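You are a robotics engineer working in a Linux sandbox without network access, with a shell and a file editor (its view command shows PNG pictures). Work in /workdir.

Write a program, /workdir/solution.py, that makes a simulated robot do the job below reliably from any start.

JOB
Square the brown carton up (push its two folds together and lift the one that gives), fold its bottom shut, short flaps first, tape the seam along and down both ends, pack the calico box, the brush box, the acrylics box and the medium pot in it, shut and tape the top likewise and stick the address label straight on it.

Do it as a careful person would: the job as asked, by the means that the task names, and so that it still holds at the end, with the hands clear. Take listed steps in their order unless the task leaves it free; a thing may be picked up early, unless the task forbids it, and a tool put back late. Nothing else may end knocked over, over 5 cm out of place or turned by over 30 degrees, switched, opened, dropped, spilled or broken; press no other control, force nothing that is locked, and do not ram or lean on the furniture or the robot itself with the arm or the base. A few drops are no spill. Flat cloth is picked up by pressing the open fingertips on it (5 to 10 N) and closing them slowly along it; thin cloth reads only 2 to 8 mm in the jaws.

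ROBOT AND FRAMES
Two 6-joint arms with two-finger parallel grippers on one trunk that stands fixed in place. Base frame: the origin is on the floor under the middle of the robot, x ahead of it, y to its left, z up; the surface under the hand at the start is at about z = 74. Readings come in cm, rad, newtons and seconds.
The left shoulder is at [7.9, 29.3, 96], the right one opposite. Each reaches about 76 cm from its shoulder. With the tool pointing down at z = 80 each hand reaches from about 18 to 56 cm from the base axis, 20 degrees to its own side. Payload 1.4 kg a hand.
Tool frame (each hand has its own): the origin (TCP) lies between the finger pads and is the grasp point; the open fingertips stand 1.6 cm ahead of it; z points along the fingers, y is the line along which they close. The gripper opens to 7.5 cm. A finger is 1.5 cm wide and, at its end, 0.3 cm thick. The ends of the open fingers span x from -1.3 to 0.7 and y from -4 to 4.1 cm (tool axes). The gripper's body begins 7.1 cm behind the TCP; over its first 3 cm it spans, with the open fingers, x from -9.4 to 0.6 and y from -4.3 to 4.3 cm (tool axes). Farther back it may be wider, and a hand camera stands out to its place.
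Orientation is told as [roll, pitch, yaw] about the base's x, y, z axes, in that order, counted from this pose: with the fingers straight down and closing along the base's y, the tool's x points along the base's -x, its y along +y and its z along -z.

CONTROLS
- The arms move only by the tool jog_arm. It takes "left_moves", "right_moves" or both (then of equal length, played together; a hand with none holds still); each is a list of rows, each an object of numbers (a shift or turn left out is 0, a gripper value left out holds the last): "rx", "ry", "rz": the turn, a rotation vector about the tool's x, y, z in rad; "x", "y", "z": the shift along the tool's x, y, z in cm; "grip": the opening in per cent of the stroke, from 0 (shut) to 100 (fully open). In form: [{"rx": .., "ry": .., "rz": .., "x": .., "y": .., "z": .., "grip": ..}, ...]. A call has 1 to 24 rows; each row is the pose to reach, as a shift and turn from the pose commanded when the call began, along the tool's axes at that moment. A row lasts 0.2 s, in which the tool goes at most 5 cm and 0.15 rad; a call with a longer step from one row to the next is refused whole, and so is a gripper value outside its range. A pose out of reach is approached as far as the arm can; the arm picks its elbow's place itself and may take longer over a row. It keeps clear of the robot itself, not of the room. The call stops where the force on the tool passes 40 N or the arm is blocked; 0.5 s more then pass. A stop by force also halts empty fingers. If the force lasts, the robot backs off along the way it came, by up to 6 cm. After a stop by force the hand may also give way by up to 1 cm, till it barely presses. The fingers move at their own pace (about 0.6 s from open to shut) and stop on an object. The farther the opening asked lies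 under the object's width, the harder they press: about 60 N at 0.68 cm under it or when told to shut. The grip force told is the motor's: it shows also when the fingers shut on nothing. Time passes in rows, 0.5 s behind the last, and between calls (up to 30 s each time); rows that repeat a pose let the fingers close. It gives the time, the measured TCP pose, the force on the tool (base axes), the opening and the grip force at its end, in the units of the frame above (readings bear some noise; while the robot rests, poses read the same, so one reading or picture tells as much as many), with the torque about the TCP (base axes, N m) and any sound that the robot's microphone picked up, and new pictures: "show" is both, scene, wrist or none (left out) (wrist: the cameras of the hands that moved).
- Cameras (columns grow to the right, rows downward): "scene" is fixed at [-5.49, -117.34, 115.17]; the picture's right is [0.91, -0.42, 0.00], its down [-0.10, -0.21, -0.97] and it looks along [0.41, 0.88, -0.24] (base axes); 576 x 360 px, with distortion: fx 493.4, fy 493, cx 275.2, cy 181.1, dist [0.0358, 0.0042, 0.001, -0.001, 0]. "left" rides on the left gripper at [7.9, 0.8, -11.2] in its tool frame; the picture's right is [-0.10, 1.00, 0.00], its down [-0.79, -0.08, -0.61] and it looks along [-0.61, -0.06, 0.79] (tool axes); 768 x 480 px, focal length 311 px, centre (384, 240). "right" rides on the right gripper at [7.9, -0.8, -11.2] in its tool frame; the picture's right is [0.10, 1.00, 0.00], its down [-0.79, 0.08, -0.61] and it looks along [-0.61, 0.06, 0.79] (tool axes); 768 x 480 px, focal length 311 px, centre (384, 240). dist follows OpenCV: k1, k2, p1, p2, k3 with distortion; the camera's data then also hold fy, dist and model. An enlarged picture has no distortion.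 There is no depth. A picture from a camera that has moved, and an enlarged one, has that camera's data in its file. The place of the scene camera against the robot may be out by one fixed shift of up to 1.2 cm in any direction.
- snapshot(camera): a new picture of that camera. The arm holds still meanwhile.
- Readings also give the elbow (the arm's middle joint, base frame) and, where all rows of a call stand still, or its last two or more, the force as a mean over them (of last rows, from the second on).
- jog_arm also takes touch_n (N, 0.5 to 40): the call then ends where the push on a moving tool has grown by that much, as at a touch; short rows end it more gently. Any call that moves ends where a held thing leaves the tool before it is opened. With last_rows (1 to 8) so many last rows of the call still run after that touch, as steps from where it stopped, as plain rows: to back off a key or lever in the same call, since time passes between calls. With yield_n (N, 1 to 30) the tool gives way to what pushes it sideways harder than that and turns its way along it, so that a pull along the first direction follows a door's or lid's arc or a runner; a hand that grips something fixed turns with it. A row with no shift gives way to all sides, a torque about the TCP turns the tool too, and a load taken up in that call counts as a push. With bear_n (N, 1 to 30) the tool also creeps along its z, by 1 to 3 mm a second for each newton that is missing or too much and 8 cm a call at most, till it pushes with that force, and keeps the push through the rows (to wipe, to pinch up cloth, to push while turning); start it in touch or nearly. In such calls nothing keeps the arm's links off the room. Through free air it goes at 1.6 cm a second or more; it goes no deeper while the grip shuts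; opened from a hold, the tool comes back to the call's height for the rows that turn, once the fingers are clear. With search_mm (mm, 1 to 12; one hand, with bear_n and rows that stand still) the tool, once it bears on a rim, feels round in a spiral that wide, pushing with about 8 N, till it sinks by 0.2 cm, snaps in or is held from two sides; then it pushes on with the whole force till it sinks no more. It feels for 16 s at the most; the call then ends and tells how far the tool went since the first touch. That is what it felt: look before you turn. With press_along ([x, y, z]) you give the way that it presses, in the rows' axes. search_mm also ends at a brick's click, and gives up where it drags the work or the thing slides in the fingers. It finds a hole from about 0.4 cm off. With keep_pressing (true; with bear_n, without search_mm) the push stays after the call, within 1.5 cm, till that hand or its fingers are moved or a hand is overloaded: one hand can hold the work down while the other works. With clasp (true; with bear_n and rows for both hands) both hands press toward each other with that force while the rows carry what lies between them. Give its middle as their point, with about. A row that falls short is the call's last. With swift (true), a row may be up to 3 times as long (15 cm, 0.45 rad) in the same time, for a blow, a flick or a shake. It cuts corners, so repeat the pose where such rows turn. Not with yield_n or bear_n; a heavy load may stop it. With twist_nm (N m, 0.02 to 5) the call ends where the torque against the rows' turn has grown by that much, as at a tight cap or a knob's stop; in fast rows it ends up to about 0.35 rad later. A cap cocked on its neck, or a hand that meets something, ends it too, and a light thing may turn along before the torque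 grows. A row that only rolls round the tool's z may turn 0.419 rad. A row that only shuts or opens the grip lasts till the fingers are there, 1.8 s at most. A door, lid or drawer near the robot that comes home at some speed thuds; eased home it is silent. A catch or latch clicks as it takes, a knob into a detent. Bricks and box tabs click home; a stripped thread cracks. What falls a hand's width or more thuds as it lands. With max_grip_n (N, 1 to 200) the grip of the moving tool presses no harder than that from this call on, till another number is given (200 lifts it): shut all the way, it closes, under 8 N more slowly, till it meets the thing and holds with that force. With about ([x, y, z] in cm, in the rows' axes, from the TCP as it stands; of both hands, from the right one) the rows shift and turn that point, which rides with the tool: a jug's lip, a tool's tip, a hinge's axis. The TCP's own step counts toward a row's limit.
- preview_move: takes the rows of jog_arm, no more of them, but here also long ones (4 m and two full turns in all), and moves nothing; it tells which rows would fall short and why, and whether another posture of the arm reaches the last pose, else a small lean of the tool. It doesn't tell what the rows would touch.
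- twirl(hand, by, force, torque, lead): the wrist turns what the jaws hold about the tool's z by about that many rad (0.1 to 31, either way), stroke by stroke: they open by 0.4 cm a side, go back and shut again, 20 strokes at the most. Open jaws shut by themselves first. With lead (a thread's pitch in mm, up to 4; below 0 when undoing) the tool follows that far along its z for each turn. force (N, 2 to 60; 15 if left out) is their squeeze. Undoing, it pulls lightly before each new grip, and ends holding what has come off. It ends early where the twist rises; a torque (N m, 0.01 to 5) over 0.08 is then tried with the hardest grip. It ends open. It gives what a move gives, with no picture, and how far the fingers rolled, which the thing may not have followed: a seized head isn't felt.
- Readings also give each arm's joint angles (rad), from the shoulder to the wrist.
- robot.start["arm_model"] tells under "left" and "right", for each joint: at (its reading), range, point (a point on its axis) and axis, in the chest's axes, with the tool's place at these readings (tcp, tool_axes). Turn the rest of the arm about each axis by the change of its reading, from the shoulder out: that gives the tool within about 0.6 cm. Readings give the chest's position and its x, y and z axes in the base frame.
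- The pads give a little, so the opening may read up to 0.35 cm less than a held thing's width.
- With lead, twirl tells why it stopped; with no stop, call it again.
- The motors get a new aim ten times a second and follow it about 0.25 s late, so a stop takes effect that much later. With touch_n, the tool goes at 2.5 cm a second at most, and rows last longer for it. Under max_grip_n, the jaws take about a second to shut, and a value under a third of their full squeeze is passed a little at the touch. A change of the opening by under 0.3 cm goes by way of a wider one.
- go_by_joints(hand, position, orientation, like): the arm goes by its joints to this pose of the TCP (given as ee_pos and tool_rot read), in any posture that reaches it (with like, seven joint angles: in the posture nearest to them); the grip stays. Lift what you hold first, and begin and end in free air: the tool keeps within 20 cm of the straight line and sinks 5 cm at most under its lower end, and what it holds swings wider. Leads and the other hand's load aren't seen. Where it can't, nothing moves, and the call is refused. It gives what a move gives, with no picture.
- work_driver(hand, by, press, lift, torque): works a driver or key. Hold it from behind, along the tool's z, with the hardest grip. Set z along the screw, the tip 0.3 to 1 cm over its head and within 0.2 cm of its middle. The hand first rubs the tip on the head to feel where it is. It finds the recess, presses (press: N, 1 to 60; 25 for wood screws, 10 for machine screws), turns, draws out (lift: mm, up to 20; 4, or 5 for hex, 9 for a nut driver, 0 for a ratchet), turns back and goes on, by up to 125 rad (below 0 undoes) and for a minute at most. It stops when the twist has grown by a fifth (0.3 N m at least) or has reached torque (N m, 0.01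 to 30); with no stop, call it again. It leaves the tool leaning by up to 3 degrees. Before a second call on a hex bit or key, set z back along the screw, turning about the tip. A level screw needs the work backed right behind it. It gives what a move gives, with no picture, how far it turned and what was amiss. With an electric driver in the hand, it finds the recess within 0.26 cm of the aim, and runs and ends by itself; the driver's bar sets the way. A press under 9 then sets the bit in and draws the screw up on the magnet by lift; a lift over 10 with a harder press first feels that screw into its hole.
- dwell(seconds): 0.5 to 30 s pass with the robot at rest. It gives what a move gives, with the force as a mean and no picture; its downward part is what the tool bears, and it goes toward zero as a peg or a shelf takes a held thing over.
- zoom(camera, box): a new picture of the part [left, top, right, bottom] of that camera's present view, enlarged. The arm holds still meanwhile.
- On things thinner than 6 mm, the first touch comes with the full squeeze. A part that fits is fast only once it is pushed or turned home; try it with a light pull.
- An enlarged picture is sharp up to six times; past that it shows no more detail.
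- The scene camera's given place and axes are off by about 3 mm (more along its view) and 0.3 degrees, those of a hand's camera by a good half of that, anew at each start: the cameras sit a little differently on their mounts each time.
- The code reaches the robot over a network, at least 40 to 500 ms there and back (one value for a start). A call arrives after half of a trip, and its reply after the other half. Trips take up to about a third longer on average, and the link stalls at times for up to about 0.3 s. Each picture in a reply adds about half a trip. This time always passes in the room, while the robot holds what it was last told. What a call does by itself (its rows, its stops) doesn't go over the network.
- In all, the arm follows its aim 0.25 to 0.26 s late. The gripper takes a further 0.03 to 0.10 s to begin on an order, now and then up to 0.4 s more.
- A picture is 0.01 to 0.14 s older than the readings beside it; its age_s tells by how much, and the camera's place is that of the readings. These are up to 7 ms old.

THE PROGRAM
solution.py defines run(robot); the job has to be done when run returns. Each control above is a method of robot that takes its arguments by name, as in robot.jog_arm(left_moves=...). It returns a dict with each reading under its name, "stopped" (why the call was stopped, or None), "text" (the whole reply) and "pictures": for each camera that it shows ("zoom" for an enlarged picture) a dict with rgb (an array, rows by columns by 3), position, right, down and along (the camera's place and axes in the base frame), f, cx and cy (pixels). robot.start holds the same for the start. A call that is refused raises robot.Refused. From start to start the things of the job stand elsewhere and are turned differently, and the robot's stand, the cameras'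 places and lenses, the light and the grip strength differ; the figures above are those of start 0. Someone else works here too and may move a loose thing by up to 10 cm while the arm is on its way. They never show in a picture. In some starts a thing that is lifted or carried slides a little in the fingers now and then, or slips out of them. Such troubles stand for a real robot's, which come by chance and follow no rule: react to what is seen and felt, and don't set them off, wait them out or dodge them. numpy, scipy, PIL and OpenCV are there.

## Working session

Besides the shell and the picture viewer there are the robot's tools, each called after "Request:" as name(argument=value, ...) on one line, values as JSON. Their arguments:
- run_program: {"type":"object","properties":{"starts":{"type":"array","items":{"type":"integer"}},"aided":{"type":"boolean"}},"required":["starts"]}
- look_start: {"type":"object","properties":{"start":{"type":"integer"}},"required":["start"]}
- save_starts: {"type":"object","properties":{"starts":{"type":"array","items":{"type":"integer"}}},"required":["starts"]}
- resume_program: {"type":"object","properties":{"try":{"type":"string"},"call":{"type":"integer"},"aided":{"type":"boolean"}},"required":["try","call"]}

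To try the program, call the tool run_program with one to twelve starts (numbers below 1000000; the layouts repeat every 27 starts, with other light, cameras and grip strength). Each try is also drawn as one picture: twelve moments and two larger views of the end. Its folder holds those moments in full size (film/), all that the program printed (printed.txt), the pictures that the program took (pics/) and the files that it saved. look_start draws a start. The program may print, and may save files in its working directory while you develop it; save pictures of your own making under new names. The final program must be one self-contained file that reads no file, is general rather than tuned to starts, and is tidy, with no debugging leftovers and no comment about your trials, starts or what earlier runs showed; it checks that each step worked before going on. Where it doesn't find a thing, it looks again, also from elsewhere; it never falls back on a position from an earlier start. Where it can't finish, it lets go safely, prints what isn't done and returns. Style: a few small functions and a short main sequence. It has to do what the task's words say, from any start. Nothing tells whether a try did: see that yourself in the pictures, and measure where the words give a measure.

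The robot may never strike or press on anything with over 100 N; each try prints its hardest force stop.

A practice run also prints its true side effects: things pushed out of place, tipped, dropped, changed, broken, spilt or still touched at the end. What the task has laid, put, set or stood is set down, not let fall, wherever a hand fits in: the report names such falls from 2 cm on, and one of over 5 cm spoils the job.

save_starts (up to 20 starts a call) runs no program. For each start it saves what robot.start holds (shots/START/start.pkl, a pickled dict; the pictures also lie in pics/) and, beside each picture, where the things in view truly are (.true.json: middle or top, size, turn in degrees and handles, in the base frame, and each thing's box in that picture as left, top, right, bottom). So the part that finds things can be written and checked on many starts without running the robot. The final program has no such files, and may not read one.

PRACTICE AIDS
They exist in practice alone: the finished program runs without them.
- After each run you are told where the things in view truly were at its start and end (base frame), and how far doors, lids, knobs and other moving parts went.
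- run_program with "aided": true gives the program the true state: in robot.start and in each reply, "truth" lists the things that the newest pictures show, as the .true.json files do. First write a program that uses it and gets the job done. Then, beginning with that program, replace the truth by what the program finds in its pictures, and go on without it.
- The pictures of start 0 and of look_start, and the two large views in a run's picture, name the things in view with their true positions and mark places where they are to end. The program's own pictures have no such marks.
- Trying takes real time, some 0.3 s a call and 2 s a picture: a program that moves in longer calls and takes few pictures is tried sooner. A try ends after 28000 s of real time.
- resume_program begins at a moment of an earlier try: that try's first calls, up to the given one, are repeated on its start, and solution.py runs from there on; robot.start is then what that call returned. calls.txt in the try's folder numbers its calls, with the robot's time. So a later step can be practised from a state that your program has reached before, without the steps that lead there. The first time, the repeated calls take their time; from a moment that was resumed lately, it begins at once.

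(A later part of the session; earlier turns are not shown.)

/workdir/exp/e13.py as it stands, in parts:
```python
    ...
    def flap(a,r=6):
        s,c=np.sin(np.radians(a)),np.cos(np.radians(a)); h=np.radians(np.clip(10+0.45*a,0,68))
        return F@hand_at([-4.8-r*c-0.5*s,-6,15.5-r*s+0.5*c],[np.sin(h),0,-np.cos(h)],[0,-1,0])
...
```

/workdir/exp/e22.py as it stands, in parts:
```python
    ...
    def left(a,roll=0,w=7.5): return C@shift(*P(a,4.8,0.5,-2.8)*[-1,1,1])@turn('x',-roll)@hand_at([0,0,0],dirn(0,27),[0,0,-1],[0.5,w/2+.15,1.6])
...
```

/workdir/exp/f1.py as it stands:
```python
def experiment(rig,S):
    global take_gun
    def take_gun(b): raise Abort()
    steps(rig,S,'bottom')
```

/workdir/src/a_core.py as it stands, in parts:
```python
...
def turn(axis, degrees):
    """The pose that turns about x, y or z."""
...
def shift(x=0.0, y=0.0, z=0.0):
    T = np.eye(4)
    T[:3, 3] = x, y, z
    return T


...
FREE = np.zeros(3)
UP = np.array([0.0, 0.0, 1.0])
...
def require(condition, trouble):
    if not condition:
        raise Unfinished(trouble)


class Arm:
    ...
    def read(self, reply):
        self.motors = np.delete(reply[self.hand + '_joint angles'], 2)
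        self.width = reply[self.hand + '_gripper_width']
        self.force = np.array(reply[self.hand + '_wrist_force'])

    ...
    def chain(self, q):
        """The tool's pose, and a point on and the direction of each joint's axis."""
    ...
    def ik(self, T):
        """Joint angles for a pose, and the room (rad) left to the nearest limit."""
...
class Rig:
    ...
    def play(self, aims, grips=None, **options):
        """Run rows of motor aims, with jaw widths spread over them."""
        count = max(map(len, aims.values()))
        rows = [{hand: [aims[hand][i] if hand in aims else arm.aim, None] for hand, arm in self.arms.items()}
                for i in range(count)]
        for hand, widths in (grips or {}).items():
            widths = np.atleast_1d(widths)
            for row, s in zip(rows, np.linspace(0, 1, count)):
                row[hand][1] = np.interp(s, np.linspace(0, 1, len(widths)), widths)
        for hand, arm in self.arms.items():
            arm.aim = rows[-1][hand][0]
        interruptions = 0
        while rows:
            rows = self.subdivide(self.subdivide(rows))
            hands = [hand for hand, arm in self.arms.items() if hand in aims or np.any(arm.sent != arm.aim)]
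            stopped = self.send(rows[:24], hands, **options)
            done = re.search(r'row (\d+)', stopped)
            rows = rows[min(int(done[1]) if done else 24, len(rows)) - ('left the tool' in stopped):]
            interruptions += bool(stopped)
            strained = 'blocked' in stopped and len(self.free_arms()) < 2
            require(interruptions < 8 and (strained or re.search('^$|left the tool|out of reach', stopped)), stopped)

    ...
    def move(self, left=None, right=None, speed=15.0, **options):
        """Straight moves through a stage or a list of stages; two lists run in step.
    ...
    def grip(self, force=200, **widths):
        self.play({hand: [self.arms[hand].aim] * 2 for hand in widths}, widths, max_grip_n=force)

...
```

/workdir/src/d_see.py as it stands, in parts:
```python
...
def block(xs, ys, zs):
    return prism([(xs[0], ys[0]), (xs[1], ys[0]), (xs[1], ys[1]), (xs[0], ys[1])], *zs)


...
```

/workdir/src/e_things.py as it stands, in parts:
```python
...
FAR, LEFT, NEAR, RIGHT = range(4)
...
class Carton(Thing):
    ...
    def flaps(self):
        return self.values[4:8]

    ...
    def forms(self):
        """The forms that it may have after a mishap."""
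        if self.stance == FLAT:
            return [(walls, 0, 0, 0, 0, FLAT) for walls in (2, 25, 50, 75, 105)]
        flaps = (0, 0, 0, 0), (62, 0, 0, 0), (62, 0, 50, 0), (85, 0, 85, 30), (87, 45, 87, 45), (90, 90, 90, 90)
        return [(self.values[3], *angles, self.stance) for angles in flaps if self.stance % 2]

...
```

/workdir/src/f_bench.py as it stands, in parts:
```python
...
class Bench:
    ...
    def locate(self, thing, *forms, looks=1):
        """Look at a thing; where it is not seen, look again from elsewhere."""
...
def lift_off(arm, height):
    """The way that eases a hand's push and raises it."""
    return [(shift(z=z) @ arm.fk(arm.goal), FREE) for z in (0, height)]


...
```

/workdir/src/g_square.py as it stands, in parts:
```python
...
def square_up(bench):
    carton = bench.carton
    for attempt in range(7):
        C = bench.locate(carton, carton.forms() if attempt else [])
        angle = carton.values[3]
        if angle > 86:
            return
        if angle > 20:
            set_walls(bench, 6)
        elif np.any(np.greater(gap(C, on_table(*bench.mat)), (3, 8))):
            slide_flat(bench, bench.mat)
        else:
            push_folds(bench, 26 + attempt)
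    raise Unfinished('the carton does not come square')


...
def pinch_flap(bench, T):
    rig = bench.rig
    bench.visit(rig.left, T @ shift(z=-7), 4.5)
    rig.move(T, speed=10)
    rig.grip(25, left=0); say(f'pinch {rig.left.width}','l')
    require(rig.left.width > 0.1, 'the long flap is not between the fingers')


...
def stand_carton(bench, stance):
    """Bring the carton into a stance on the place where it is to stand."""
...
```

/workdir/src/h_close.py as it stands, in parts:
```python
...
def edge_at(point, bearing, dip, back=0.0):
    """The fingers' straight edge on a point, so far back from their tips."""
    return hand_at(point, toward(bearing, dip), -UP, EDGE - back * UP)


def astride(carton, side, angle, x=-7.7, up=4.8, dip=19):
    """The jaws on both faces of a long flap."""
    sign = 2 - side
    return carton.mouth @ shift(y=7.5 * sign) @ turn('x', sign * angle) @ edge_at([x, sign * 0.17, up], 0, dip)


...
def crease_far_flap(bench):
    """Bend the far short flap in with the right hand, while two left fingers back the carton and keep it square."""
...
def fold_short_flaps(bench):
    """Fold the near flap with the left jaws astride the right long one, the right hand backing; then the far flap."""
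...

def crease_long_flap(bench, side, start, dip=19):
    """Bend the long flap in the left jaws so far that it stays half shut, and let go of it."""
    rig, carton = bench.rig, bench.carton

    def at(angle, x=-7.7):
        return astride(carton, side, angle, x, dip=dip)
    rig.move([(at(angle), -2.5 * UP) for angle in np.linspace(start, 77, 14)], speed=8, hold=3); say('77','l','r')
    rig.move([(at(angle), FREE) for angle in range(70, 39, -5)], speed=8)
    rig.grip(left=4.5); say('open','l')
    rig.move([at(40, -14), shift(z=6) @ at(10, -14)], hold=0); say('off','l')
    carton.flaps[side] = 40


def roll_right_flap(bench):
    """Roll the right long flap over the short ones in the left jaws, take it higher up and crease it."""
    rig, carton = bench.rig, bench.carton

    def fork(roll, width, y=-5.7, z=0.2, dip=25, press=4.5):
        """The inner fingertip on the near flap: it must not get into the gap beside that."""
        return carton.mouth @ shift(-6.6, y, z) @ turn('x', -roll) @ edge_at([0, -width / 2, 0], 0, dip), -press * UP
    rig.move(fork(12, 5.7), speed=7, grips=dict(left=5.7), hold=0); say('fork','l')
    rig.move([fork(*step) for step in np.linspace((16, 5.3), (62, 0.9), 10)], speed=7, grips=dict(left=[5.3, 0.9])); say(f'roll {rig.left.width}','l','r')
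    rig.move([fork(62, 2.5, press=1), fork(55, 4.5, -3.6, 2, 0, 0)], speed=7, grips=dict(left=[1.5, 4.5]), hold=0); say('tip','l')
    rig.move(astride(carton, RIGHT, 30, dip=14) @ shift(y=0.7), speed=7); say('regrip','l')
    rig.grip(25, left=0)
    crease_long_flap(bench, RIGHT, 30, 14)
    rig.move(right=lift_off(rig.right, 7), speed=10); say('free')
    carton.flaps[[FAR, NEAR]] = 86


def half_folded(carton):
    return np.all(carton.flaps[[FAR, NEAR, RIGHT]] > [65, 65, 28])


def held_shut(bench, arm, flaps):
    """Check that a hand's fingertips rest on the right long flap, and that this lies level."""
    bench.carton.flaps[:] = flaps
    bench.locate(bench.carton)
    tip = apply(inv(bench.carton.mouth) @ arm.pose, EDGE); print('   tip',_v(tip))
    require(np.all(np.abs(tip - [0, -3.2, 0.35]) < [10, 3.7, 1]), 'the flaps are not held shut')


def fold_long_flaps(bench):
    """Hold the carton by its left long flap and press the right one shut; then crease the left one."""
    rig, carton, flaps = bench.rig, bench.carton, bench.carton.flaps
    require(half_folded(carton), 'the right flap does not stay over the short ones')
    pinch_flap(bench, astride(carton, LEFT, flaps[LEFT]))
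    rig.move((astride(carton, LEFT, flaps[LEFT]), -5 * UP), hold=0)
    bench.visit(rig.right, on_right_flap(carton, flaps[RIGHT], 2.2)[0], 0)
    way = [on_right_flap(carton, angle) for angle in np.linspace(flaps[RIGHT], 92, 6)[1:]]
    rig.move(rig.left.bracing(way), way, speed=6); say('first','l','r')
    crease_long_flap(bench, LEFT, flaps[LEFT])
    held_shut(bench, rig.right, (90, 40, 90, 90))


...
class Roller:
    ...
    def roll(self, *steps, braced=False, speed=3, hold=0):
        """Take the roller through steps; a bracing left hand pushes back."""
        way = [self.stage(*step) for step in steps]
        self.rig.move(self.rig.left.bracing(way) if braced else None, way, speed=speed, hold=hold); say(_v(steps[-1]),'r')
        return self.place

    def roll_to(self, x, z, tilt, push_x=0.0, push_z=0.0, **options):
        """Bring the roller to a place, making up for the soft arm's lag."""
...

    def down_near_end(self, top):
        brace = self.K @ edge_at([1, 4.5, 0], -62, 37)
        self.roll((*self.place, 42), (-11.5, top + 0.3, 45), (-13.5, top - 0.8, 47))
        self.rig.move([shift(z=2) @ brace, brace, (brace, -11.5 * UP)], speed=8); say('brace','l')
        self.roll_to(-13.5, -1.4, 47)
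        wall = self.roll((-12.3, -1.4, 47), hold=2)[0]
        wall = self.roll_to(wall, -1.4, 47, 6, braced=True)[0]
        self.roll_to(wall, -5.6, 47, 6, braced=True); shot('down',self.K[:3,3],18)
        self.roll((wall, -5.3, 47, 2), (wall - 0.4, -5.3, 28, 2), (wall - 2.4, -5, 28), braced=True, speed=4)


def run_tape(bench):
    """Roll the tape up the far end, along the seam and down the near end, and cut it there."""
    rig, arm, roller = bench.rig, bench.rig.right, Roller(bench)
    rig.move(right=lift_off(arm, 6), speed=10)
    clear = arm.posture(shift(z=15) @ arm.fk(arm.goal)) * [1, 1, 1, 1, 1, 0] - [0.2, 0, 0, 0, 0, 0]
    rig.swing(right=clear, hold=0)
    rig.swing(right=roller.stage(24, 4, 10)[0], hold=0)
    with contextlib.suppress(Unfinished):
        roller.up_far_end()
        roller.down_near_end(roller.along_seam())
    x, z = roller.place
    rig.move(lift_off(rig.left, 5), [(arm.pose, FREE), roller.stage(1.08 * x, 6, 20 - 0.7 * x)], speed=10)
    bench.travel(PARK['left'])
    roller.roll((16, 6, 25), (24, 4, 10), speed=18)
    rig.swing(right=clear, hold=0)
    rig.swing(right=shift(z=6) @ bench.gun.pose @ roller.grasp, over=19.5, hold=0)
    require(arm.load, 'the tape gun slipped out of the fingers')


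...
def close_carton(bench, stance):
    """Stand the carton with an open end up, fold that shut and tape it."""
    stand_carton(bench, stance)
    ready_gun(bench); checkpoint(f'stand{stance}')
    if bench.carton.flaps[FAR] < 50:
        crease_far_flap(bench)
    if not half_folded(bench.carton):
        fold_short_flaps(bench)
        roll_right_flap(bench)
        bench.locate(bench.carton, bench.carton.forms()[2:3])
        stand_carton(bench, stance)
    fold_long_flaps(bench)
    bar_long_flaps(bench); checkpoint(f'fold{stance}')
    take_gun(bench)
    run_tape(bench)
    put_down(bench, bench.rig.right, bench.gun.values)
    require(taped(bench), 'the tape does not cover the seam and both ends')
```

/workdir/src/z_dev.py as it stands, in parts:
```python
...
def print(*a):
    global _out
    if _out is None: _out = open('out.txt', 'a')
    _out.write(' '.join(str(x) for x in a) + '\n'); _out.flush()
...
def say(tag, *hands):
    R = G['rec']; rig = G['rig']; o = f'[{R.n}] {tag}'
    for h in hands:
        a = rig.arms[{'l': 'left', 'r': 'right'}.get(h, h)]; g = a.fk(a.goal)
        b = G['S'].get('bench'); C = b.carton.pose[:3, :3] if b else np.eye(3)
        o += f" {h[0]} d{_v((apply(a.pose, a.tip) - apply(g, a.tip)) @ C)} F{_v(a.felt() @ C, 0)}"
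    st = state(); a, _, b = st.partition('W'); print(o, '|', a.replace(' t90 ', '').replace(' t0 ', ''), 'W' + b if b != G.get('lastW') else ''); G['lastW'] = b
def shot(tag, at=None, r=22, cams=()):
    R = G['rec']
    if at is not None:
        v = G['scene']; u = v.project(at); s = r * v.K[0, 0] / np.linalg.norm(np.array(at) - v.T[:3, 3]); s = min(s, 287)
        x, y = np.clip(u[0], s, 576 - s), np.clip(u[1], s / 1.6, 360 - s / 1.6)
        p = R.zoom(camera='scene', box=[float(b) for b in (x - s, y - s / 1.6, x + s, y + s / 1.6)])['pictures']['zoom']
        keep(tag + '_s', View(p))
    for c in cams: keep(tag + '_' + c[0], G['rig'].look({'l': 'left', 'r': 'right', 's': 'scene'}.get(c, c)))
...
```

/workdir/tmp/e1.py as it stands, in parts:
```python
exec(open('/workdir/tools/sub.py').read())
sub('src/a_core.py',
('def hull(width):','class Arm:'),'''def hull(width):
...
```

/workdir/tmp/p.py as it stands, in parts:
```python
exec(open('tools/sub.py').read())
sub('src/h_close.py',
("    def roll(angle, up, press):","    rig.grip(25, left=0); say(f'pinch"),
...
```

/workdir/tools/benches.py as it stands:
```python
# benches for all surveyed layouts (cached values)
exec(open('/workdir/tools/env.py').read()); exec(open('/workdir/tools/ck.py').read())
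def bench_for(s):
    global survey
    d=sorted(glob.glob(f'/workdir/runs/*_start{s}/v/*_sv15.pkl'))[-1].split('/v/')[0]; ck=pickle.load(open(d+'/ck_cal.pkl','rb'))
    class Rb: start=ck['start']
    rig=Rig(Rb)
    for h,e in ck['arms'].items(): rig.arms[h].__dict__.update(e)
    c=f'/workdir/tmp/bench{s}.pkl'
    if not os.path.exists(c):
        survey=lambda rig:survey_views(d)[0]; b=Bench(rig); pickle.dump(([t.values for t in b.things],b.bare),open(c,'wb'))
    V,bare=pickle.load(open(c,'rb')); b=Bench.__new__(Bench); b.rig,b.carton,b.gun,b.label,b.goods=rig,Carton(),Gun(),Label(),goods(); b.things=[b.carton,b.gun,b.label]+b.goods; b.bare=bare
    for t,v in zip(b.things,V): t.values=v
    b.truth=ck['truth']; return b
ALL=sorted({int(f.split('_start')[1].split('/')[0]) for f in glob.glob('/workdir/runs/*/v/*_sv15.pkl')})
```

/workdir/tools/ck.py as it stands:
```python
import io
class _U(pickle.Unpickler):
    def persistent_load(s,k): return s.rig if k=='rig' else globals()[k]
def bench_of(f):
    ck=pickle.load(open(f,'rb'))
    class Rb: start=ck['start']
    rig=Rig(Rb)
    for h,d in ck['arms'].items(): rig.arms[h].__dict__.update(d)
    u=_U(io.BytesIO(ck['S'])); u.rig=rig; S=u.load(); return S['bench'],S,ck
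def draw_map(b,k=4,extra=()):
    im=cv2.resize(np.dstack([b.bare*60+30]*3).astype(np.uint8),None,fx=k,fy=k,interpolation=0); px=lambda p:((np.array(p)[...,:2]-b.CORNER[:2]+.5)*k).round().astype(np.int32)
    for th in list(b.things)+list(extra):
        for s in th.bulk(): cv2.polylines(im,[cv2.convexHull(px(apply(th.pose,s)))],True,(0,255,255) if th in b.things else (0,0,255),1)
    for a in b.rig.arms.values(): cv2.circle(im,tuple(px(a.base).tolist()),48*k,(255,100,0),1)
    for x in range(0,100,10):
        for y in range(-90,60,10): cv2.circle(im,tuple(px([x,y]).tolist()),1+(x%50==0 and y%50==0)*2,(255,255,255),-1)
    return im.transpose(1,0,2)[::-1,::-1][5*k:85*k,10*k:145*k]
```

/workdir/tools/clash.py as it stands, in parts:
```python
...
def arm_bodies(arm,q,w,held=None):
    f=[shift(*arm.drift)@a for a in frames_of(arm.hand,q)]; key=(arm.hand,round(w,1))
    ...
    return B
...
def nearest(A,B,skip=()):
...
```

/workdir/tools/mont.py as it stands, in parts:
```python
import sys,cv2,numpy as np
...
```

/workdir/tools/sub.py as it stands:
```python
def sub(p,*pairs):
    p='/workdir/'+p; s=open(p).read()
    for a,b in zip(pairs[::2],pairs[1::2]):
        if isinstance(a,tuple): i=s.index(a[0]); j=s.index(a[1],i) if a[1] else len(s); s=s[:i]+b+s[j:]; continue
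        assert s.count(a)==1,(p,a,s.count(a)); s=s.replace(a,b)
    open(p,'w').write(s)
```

```bash
cd /workdir && python3 - <<'EOF'
exec(open('tools/sub.py').read())
sub('src/h_close.py',('def crease_long_flap','def held_shut'),'''def roll_right_flap(bench):
    """Roll the left hand over the finger that holds the near flap, so that the other one bends the right flap in."""
    rig, carton = bench.rig, bench.carton

    def fork(roll, width, tip=(-6.6, -5.7, 0.2), dip=25, press=4.5):
        """Upright, the inner fingertip has to keep out of the gap beside the near flap."""
        return carton.mouth @ shift(*tip) @ turn('x', -roll) @ edge_at([0, -width / 2, 0], 0, dip), -press * UP
    rig.move(fork(12, 5.7), speed=7, grips=dict(left=5.7), hold=0); say('fork','l')
    rig.move([fork(*step) for step in np.linspace((16, 5.3), (64, 0.7), 10)], speed=7, grips=dict(left=[5.3, 0.7])); say(f'roll {rig.left.width}','l','r')
    rig.move([fork(64, 2.5, press=1), fork(57, 5, (-6.6, -3.6, 2), 0, 0)], speed=7, grips=dict(left=[1.5, 5]), hold=0); say('tip','l')
    rig.move([fork(30, 5, tip, 14, 0) for tip in ((-7.7, -2.3, 2.7), (-14, -2.3, 2.7), (-14, -2.3, 9))], speed=9, hold=0); say('off','l')
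    rig.move(right=lift_off(rig.right, 7), speed=10); say('free')
    carton.flaps[[FAR, NEAR, RIGHT]] = 82, 82, 24


def crease_long_flap(bench, side, press):
    """Bend the long flap in the left jaws so far that it stays half shut, and let go of it."""
    rig, carton = bench.rig, bench.carton
    rig.move([(astride(carton, side, angle), -press * UP) for angle in np.linspace(carton.flaps[side], 78, 14)], speed=8, hold=3); say('77','l','r')
    rig.move([(astride(carton, side, angle), FREE) for angle in range(70, 39, -5)], speed=8)
    rig.grip(left=4.5); say('open','l')
    rig.move([astride(carton, side, 40, -14), shift(z=6) @ astride(carton, side, 10, -14)], hold=0); say('off','l')
    carton.flaps[side] = 40


def crease_right_flap(bench):
    """Take the right long flap high up, draw the carton back to its stand by it, and crease it."""
    carton = bench.carton
    require(short_flaps_in(carton), 'the right flap does not stay over the short ones')
    pinch_flap(bench, astride(carton, RIGHT, carton.flaps[RIGHT]))
    carton.values[:3] = bench.stand
    crease_long_flap(bench, RIGHT, 4.5)


def short_flaps_in(carton):
    return np.all(carton.flaps[[FAR, NEAR, RIGHT]] > [65, 65, 17])


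''','''    require(half_folded(carton), 'the right flap does not stay over the short ones')
    pinch''','''    require(flaps[RIGHT] > 27, 'the right flap springs open again')
    pinch''','crease_long_flap(bench, LEFT, flaps[LEFT])','crease_long_flap(bench, LEFT, 2.5)',
('    if bench.carton.flaps[FAR] < 50:','    fold_long_flaps(bench)\n    bar'),'''    if carton.flaps[FAR] < 50:
        crease_far_flap(bench)
    if not short_flaps_in(carton):
        fold_short_flaps(bench)
        roll_right_flap(bench)
        bench.locate(carton, carton.forms()[2:3])
    if carton.flaps[RIGHT] < 34:
        crease_right_flap(bench)
        bench.locate(carton)
''','''    stand_carton(bench, stance)
    ready_gun''','''    carton = bench.carton
    stand_carton(bench, stance)
    ready_gun''','x=-7.7, up=4.8, dip=19):','x=-7.7, up=4.8, dip=18):')
EOF
./mk exp/f1.py "runs/103_start24/ck_stand3.pkl" | tail; sed -i "s/'bottom'/'end'/" exp/f1.py;  ./mk exp/f1.py "runs/103_start24/ck_stand3.pkl" | tail -20 | cut -c1-200
```

```text
11:41:26
## dry resume
end 421 calls 0 s real 0 cpu 1
11:41:27
## dry resume
   close_carton>roll_right_flap 433 lC -0.1 body-carton4 @10/10
   close_carton>roll_right_flap 434 lC 0.1 body-carton4 @2/7
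   close_carton>bar_long_flaps>travel>swing 461 LR 2.1 tipB-body @11/11
   close_carton>bar_long_flaps 462 LR 2.2 tipA-body @2/15; lC -0.2 body-carton4 @14/15
EXC Abort() experiment:1960 > steps:1955 > persevere:1748 > <lambda>:1738 > close_carton:1593 > take_gun:1959
end 466 calls 118 s real 4 cpu 5
```

```bash
cd /workdir && grep -n "beam" tools/*.py | cut -c1-220; cat > tmp/r.py <<'EOF'
exec(open('tools/benches.py').read())
for f in('body','clash'): exec(open(f'/workdir/tools/{f}.py').read())
b=bench_for(4); L,R=b.rig.left,b.rig.right; c=b.carton
BEAM={'b':(Cvx(block((-5,11),(-45,45),(80,90))),np.eye(4))}
for side in (LEFT,RIGHT):
 for v in ((45.7,-15,-42),(45.7,-15,-37)):
  for dip in (8,13,18,24):
    o=[]
    for ang,x in ((0,-14),(40,-14),(60,-7.7),(78,-7.7)):
      c.values=np.r_[v,90,90,42,90,0,3]
      q,room=L.ik(astride(c,side,ang,x,dip=dip)); B=arm_bodies(L,q,0.3); n=nearest({k:B[k] for k in B if k!='upper'},BEAM)
      o.append(f'{ang}: {room:.2f} {n[0]:.1f}{n[1]} J4{L.chain(q)[1][3].round(0)}')
    print(side,v[2],dip,' | '.join(o))
EOF
python3 tmp/r.py
```

```text
tools/clash.py:32:TRUNK={'trunk':(Cvx(cyl(2,(0,0,0),6,60,135)),np.eye(4)),'beam':(Cvx(corners((-4,-36,80),(11,36,90))),np.eye(4))}
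1 -42 8 0: 0.25 6.5j4 J4[22. 16. 97.] | 40: 0.10 3.7j4 J4[18. 12. 94.] | 60: 0.12 5.1br J4[21.  6. 91.] | 78: -0.02 4.8j4 J4[20.  5. 87.]
1 -42 13 0: 0.47 7.6j4 J4[23. 16. 99.] | 40: 0.28 4.7j4 J4[18. 11. 96.] | 60: 0.25 5.0br J4[21.  4. 92.] | 78: 0.06 4.6j4 J4[20.  3. 87.]
1 -42 18 0: 0.53 8.9j4 J4[ 23.  15. 101.] | 40: 0.47 5.9motor J4[18.  9. 98.] | 60: 0.38 5.1fore J4[21.  3. 93.] | 78: 0.14 4.5j4 J4[20.  2. 88.]
1 -42 24 0: 0.62 10.7fore J4[ 24.  14. 104.] | 40: 0.64 6.3j4 J4[ 19.   8. 100.] | 60: 0.55 5.3fore J4[21.  1. 94.] | 78: 0.25 4.5j4 J4[20.  0. 89.]
1 -37 8 0: 0.25 5.2j4 J4[20. 15. 97.] | 40: 0.14 2.7j4 J4[17. 10. 94.] | 60: 0.16 4.8j4 J4[20.  4. 91.] | 78: 0.03 4.1j4 J4[20.  3. 87.]
1 -37 13 0: 0.45 6.7j4 J4[21. 15. 99.] | 40: 0.33 4.1j4 J4[17.  9. 96.] | 60: 0.29 4.9j4 J4[20.  3. 92.] | 78: 0.11 4.0j4 J4[20.  2. 87.]
1 -37 18 0: 0.51 8.3j4 J4[ 22.  14. 101.] | 40: 0.53 5.2motor J4[17.  8. 98.] | 60: 0.44 5.3j4 J4[20.  1. 93.] | 78: 0.20 4.0j4 J4[20.  0. 88.]
1 -37 24 0: 0.60 10.2cam J4[ 23.  13. 104.] | 40: 0.70 6.1motor J4[ 18.   6. 100.] | 60: 0.63 5.2fore J4[21. -1. 95.] | 78: 0.33 4.2j4 J4[20. -2. 89.]
3 -42 8 0: 0.35 4.3j4 J4[15.  7. 97.] | 40: 0.09 3.9j4 J4[18. 12. 94.] | 60: 0.08 6.4j4 J4[24. 10. 91.] | 78: -0.08 7.1j4 J4[25. 10. 87.]
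3 -42 13 0: 0.56 5.2motor J4[ 15.   6. 100.] | 40: 0.25 5.6j4 J4[19. 12. 96.] | 60: 0.18 7.1j4 J4[25. 10. 92.] | 78: -0.03 7.7cam J4[26. 11. 87.]
3 -42 18 0: 0.68 5.3body J4[ 16.   6. 102.] | 40: 0.41 5.5j4 J4[20. 12. 97.] | 60: 0.28 8.2j4 J4[27. 10. 93.] | 78: 0.03 8.4cam J4[28. 11. 88.]
3 -42 24 0: 0.77 5.2cam J4[ 17.   5. 104.] | 40: 0.57 6.1cam J4[22. 12. 99.] | 60: 0.42 8.0cam J4[28. 10. 94.] | 78: 0.11 9.2cam J4[29. 11. 88.]
3 -37 8 0: 0.41 4.4j4 J4[14.  5. 97.] | 40: 0.12 2.8j4 J4[17. 10. 94.] | 60: 0.08 5.2j4 J4[23.  8. 91.] | 78: -0.09 5.9j4 J4[24.  9. 87.]
3 -37 13 0: 0.63 5.3body J4[ 14.   4. 100.] | 40: 0.27 4.6j4 J4[18. 11. 96.] | 60: 0.17 6.2j4 J4[24.  9. 92.] | 78: -0.04 6.8j4 J4[25. 10. 87.]
3 -37 18 0: 0.77 5.5cam J4[ 15.   3. 102.] | 40: 0.42 5.8cam J4[19. 11. 97.] | 60: 0.27 7.4j4 J4[25.  9. 93.] | 78: 0.01 7.6j4 J4[26. 10. 88.]
3 -37 24 0: 0.85 5.1stalk J4[ 16.   2. 104.] | 40: 0.58 5.2cam J4[21. 10. 99.] | 60: 0.39 7.4cam J4[27.  9. 94.] | 78: 0.08 8.4cam J4[28. 10. 88.]
```

```bash
cd /workdir && python3 - <<'EOF'
exec(open('tools/sub.py').read())
sub('src/h_close.py','78, 14)], speed=8, hold=3)','78, 14)], speed=8)','tip=(-6.6, -5.7, 0.2), dip=25','tip=(-6.8, -5.7, 0.2), dip=24')
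sub('src/a_core.py','interruptions < 8','interruptions < 10')
EOF
./go end; sed -n '/^tape 0,0/,+3p' runs/103_start16/out.txt; grep -A22 "find tape g FAILED" runs/103_start16/out.txt | cut -c1-130; ls runs/103_start16/v | grep jpg | tail -12 | tr '\n' ' '
```

```text
11:41:53
tape 0,0,48,49,49,51,51,52,52,52,56,59,10,10,10,54,48,50
Mishap: the tape does not cover the seam and both ends.
   at [270] close_carton
EXC Abort() experiment:1937 > steps:1935 > persevere:1735 > note_mishap:1865
[223] find tape g FAILED s0.55 57.1,-50.4,36.3  err -.4,.3,.3 
[227] 14.5,-5.0,8.0 r d.0,-.7,-.9 F-0,-0,2 | C.2,.3 y-1 
[228] 12.6,-5.0,5.0 r d.7,-.4,-.5 F-1,-0,1 | C.2,.3 y-1 
[229] 12.7,-5.0,5.0,-5.0,0.0 r d.8,-.2,-.4 F-6,-0,1 | C.2,.3 y-1 
   [230] !! heard: rip
[230] 13.5,-0.8,5.0,-5.0,0.0 r d-.1,-.7,-.7 F-5,-0,1 | C.2,.3 y-1 
[231] 13.5,-0.4,5.0,-5.0,0.0 r d.0,-.8,-.6 F-5,0,1 | C.2,.3 y-1 
[232] 13.5,2.4,2.0 r d-.1,-.2,-.1 F-0,-0,0 | C.2,.3 y-1 
[233] 9.6,2.3,.0,.0,.0 r d-.5,-.2,-.4 F0,0,0 | C.2,.3 y-1 
[234] 9.7,1.0,.0 r d-.2,.2,.6 F0,0,-1 | C.2,.3 y-1 
   [235] !! heard: rip
[235] 9.5,1.6,.0,-.3,-7.0 r d-.3,.1,.0 F-0,-0,-7 | C.2,.2 y-1 W90 F 90 90 90 90
   [236] !! heard: rip, rip
[236] 5.7,1.6,10.0,-0.5,-7.0 r d.8,-.1,0 F-1,0,-7 | C.2,.2 y-1 
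[237] 5.2,1.6,10.0,-0.5,-7.0 r d1.1,-.1,.1 F-1,-1,-5 | C.2,.2 y-1 
[238] 4.8,1.6,10.0,-0.5,-7.0 r d.8,-.1,.0 F-1,0,-6 | C.2,.2 y-1 
   [239] !! heard: rip
   [240] !! heard: rip, rip
[240] -2.0,1.7,25.0,-0.8,-7.5 r d.2,-.2,.2 F-0,0,-8 | C.1,.3 y-1 
   [241] !! heard: rip, rip
[241] -7.5,1.9,38.0,-0.8,-7.5 r d.1,-.2,.3 F1,2,-9 | C.1,.3 y-1 
[242] -9.6,2.2,42.0,-0.8,-7.5 r d.9,-.3,.0 F-1,-0,-7 | C.1,.3 y-1 
[243] -10.1,2.2,42.0,-0.8,-7.5 r d1.0,-.4,0 F-2,-0,-7 | C.1,.3 y-1 
194_fcar.jpg 196_ftap.jpg 209_fcar.jpg 214_fcar.jpg 216_ftap.jpg 218_ftap.jpg 223_ftap.jpg 251_down_s.jpg 264_fcar.jpg 267_end.jpg 270_end.jpg 271_mishap_s.jpg 
```

```bash
cd /workdir && sed -n '/^\[243\]/,/^tape/p' runs/103_start16/out.txt | cut -c1-120; python3 tools/mont.py tmp/m.png 3 500 runs/103_start16/v/{251_down_s,264_fcar,270_end}.jpg
```

```text
[243] -10.1,2.2,42.0,-0.8,-7.5 r d1.0,-.4,0 F-2,-0,-7 | C.1,.3 y-1 
[244] -13.5,1.4,47.0 r d-.1,-.2,-.8 F-1,-0,1 | C.2,.4 y-1 
[245] brace l d-.4,-.1,-.4 F-0,0,-10 | C.1,.3 y-1 
[246] -13.5,-1.4,47.0,0.0,0.0 r d-.3,0,-.3 F1,1,-1 | C.1,.3 y-1 
[247] -12.3,-1.4,47.0 r d-1.6,1.0,0 F2,1,-1 | C.2,.4 y-1 
   [248] !! heard: snap, rip / stopped in row 4 (left hand): blocked (hand on something outside)
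[248] -13.9,-1.4,47.0,6.0,0.0 r d1.2,-1.4,-.7 F1,2,-5 | C.7,.2 y1 
[249] -13.9,-1.0,47.0,6.0,0.0 r d1.0,-1.1,-.1 F5,0,0 | C.7,.1 y1 
   [250] !! heard: rip / stopped in row 9 (left hand): blocked (hand on something outside)
[250] -12.9,-5.6,47.0,6.0,0.0 r d1.2,-.6,.1 F-2,-3,-2 | C1.6,.1 y2 
   [252] !! heard: snap
[252] -15.3,-5.0,28.0 r d-.1,-.4,-.6 F0,1,-2 | C1.6,.1 y2 
[255] 24.0,4.0,10.0 r d-.3,-.7,.3 F0,1,-1 | t90  
[264] find carton  s0.84 46.8,-16.3,-37.4,87.8 89,90,100,91 err 0,-.3,.0,-1.8 90 F 90 90 90 90
tape 0,0,48,49,49,51,51,52,52,52,56,59,10,10,10,54,48,50
```

View /workdir/tmp/m.png

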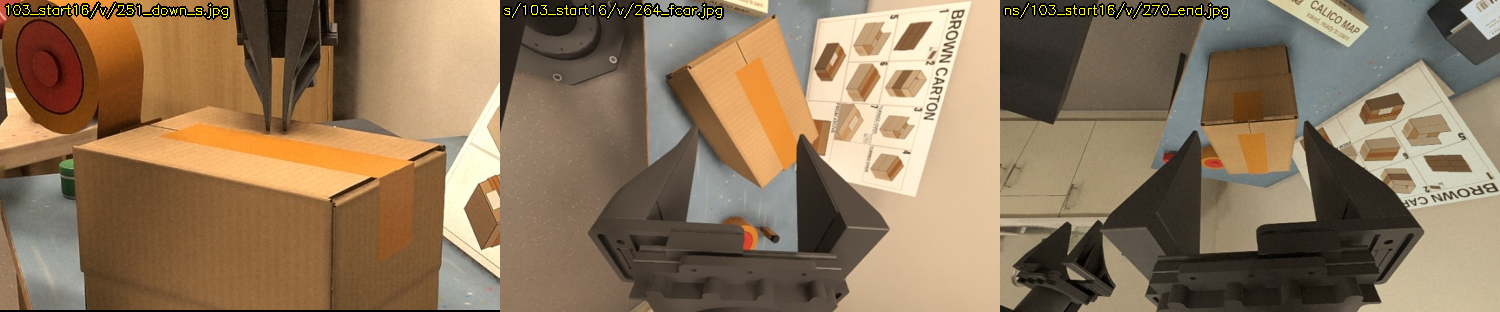

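```bash
cd /workdir && for f in runs/103_start12 runs/103_start24 runs/093_start31 runs/092_start1; do echo "## $f"; grep -B1 -E "\] 14.5,-5.0,8.0" $f/out.txt | grep find | cut -c1-70;  grep -E "\] (-2.0,|-7.5,|-9.6,|-12.3,-1.4|-1[0-9.]*,-1.4,47.0,6)|blocked" $f/out.txt | sed 's/ |.*//; s/,-0.8,-7.5//; s/(hand on.*//; s/ r d/ d/' | tr '\n' ';' | cut -c1-700; echo; done; sed -n '/^class Gun/,/^class Label/p' src/e_things.py; sed -n '/^class Thing/,/^class Gun/p' src/e_things.py
```

```text
## runs/103_start12
[195] find tape g  s0.79 57.5,-48.5,43.1  err -.1,.1,2.1 
[455] find tape g  s0.72 57.3,-48.5,43.7  err -.1,.1,1.7 
[217] -2.0,1.2,25.0 d.5,.1,.3 F-1,-0,-7;[218] -7.5,1.5,38.0 d.3,-.1,.2 F-2,-1,-5;[219] -9.6,1.8,42.0 d.9,-.1,.1 F-3,-2,-5;[224] -12.3,-1.4,47.0 d-1.0,.5,-.2 F2,1,-1;[225] -13.3,-1.4,47.0,6.0,0.0 d.8,-.8,-.6 F3,-2,2;[477] -2.0,1.1,25.0 d.5,.1,.4 F-0,0,-8;[478] -7.5,1.6,38.0 d.7,.1,.2 F-1,-0,-7;[481] -9.6,1.7,42.0 d.6,.1,.1 F-2,-1,-6;[487] -12.3,-1.4,47.0 d-1.2,.5,-.4 F1,0,-0;[488] -13.5,-1.4,47.0,6.0,0.0 d.2,-.4,-.4 F4,-2,1;

## runs/103_start24
[218] find tape g  s0.80 58.1,-49.3,41.9  err -.3,.2,.9 
[236] -2.0,1.2,25.0 d.4,-.2,.2 F-1,0,-7;[237] -7.5,1.3,38.0 d.5,-.3,.2 F-1,-0,-7;[238] -9.6,1.5,42.0 d.9,-.3,.0 F-1,-1,-7;[244] -12.3,-1.4,47.0 d-1.2,.6,-.1 F2,1,-1;[245] -13.5,-1.4,47.0,6.0,0.0 d.8,-.8,-.5 F4,-1,1;

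## runs/093_start31
[182] find tape g  s0.78 55.1,-51.0,45.1  err -.4,-.4,2.1 
[425] find tape g  s0.79 55.0,-50.9,44.1  err -.4,-.2,1.1 
[202] -2.0,1.2,25.0 d.5,-.1,.1 F-1,-1,-6;[205] -7.5,1.3,38.0 d.3,-.3,.3 F1,2,-9;[206] -9.6,1.6,42.0 d.7,-.2,.0 F-1,-0,-7;[212] -12.3,-1.4,47.0 d-1.3,.5,-.3 F1,0,-0;[213] -13.6,-1.4,47.0,6.0,0.0 d1.1,-1.0,-.5 F3,-2,1;[445] -2.0,1.0,25.0 d.8,0,.2 F-2,-1,-5;[448] -7.5,1.1,38.0 d1.0,-.4,.1 F-1,-0,-7;[451] -9.6,1.2,42.0 d.8,-.3,.1 F-2,-1,-5;[457] -12.3,-1.4,47.0 d-1.3,.7,-.2 F0,-0,1;[458] -13.6,-1.4,47.0,6.0,0.0 d.2,-.2,-.2 F3,-3,2;

## runs/092_start1
[197] find tape g  s0.71 57.5,-49.8,39.0  err .5,-1.0,2.0 
[444] find tape g  s0.70 57.9,-49.7,39.3  err .5,-1.1,1.3 
[218] -2.0,0.7,25.0 d.6,-.1,.3 F-1,-0,-7;[221] -7.5,1.1,38.0 d.1,0,.5 F0,1,-8;[222] -9.6,1.6,42.0 d1.0,-.3,.0 F-2,-1,-7;   [225] !! stopped in row 12 (left hand): blocked ;[227] -12.3,-1.4,47.0 d-1.0,1.0,.7 F1,1,-2;[228] -13.3,-1.4,47.0,6.0,0.0 d.3,.3,.6 F3,-3,0;[465] -2.0,0.6,25.0 d.6,-.2,.3 F-0,1,-8;[468] -7.5,0.9,38.0 d1.0,.1,.4 F-2,-2,-5;[471] -9.6,1.3,42.0 d.8,-.2,-.1 F-3,-2,-4;[477] -12.3,-1.4,47.0 d-1.3,.5,-.3 F1,-0,1;[478] -13.6,-1.4,47.0,6.0,0.0 d.2,-.1,.2 F4,-2,1;

class Gun(Thing):
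    ROLLER = np.array([14.15, -5.05, 2.75])
    weight, grip_force = 4.0, 200

    def __init__(self):
        super().__init__('tape gun', ['red'], [block((-15.35, -3.4), (-2.8, -0.6), (1.1, 4.7)),
                                              drum(3.7, 1.0, 3.6, (5.2, 5.4))], 360, (55, -45, 0))

    def bulk(self):
        return [self.solids[0], drum(3.7, 1.0, 5.3, (0, 5.8)), block((6, 15.4), (-6.3, -1), (0, 5.4))]

    def grasp(self, bearing=0, along=0, lean=0, side=0):
        return shift(along - 5.5, -1.7, 2.8) @ turn('y', -lean) @ turn('z', bearing) @ DOWN

    def styles(self):
        return {(0, along, lean): abs(lean - 30) / 15 - along for along in (-0.5, -2, -4) for lean in range(20, 51, 5)}

    @staticmethod
    def swivelled(place, by):
        """Its place after a turn about its heavy end."""
        return np.r_[apply(on_table(*place) @ shift(4) @ turn('z', by), [-4, 0, 0])[:2], place[2] + by]


class Label(Thing):
class Thing:
    """A rigid thing on the table: the prisms that show its colours, and its x, y and bearing."""
    weight, grip_force, lost = 1.0, 30, False

    def __init__(self, name, colours, solids, symmetry=180, values=(45, -15, 0)):
        self.name, self.colours, self.solids, self.symmetry = name, colours, solids, symmetry
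        self.size = np.r_[np.ptp(solids[0], axis=0)[:2], solids[0][:, 2].max()]
        self.values = np.array(values, float)

    @property
    def pose(self):
        return on_table(*self.values[:3])

    def shape(self, values):
        return [apply(on_table(*values), solid) for solid in self.solids]

    def bulk(self):
        return self.solids

    def foot(self):
        return np.concatenate([lattice(*np.linspace(s.min(0), s.max(0), 7).T[:2], [0]) for s in self.bulk()])

    def distance(self, points):
        local = apply(inv(self.pose), points)
        return min(np.maximum(s.min(0) - 9 * UP - local, local - s.max(0)).max(-1).min() for s in self.bulk())

    def grasp(self, bearing=0, along=0, lean=0, side=0):
        """The tool's pose in the thing's frame."""
        tips = turn('z', bearing) @ shift(along, 0, max(self.size[2] - 2.7, 0.6))
        return tips @ turn('x', side) @ turn('y', lean) @ DOWN @ shift(*-TIP)

    def styles(self):
        """The ways to grasp it, each with how awkward it is."""
        slack = min(self.size[0] / 2 - 2.2, 5)
        options = itertools.product(range(0, 360, max(self.symmetry, 20)), {slack * k / 2 for k in range(-2, 3)},
                                    range(-30, 31, 10), (0, -12, 12))
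        return {style: np.abs(style) @ [0, 0.4, 0.07, 0.2] for style in options}

    def find(self, views, reach):
        """Search so far round its last place; tells whether it is there."""
        levels = {z for solid in self.solids for z in solid[:, 2]}
        slices = [(z, [solid[solid[:, 2] == z] for solid in self.solids if z in solid[:, 2]]) for z in levels]
        bearings = self.values[2] + wrap(np.arange(0, self.symmetry, 6), self.symmetry)
        guesses = self.values, np.array(spot(views, self.colours, slices, self.values, reach, bearings))
        return self.accept([fit(views[-4:], self.colours, self.shape, guess, np.array([1, 1, 6]), 0.6)
                            for guess in guesses])

    def accept(self, fits):
        values, support = max(fits, key=lambda found: found[1])
        if support > 0.6:
            self.values = values
        return support > 0.6


class Gun(Thing):
```

```bash
cd /workdir && python3 - <<'EOF'
exec(open('tools/sub.py').read())
sub('src/h_close.py',('    def down_near_end','def run_tape'),'''    def brace(self):
        """Pin the carton with the left hand against the roller's push, as hard as the arm allows."""
        T = self.K @ edge_at([1, 4.5, 0], -62, 37)
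        self.rig.move([shift(z=2) @ T, T, (T, -8 * UP)], speed=8, hold=0)
        for press in (11.5, 10.5, 9.5, 8.5):
            self.rig.move((T, self.K[:3, :3] @ [-0.24 * press, 0, -press]), speed=8); say('brace','l')
            if not self.rig.reply['stopped']:
                break

    def down_near_end(self, top):
        self.roll((*self.place, 42), (-11.5, top + 0.3, 45), (-13.5, top, 47))
        self.brace()
        self.roll_to(-13.8, -1.4, 47)
        wall = self.roll((-12.3, -1.4, 47), hold=2)[0]
        wall = self.roll_to(wall, -1.4, 47, 6)[0]
        self.roll_to(wall, -5.6, 47, 6); shot('down',self.K[:3,3],18)
        self.roll((wall, -5.3, 47, 2), (wall - 0.4, -5.3, 28, 2), (wall - 2.4, -5, 28), speed=4)


''','''    fold_long_flaps(bench)
    bar_long''','''    if carton.flaps[LEFT] < 70:
        fold_long_flaps(bench)
    bar_long''')
EOF
./go end; ./dryall 24 10 | cut -c1-200
```

```text
11:42:35
lean swivel_gun right n=1: 10: -10 
close_carton>roll_right_flap lC n=2: 10: 0.1 body-carton4, 24: 0.1 body-carton4
close_carton>bar_long_flaps>T LR n=2: 10: 2.1 tipB-body, 24: 2.1 tipB-body
close_carton>bar_long_flaps LR n=2: 10: 2.2 tipA-body, 24: 2.2 tipA-body
close_carton>bar_long_flaps lC n=2: 10: -0.2 body-carton4, 24: -0.2 body-carton4
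roll_to>roll LR n=2: 10: 3.1 tipA-groller, 24: 3.1 tipA-groller
lean along_seam left n=2: 10: -10 , 24: -10 
run_tape>along_seam LR n=2: 10: 3.1 tipA-groller, 24: 3.1 tipA-groller
down_near_end>roll rK n=2: 10: 2.0 motor-trunk, 24: 2.0 motor-trunk
roll_to>roll rK n=2: 10: 1.7 motor-trunk, 24: 1.7 motor-trunk
set_walls blockl n=1: 24: 0.2 F13
```

```bash
cd /workdir && ls && wc -l src/*.py solution.py && cat go mk && tail -5 solution.py
```

```text
__pycache__
bak
dryall
exp
go
lg
mk
ms
pics
runs
shots
show
solution.py
src
start0
tmp
tools
   417 src/a_core.py
   163 src/b_calib.py
    20 src/c_survey.py
   137 src/d_see.py
   175 src/e_things.py
   167 src/f_bench.py
   193 src/g_square.py
   332 src/h_close.py
   132 src/i_pack.py
    39 src/j_main.py
   136 src/z_dev.py
  1967 solution.py
  3878 total
#!/bin/bash
# usage: ./go upto [checkpoint [nodry]]
cd /workdir; echo "def experiment(rig,S): steps(rig,S,'$1')" > exp/go.py; shift; ./mk exp/go.py "$@"
#!/bin/bash
# usage: ./mk exp/file.py [checkpoint.pkl]
cd /workdir
{ echo "import os; os.environ['OPENBLAS_NUM_THREADS']='1'"; cat $(ls src/[a-y]_*.py) src/z_dev.py exp/common.py $1; if [ -n "$2" ]; then echo "RESUME='/workdir/$2'"; else echo "RESUME=None"; fi; } > solution.py
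python3 -m py_compile solution.py; date +%T
[ -n "$2" ] && [ -z "$3" ] && python3 tools/dry.py
true
    for i in range(names.index(at)+1,names.index(upto)+1):
        if not persevere(b,F[i]): return print('GAVE UP',names[i])
        checkpoint(names[i])
def experiment(rig,S): steps(rig,S,'end')
RESUME=None
```

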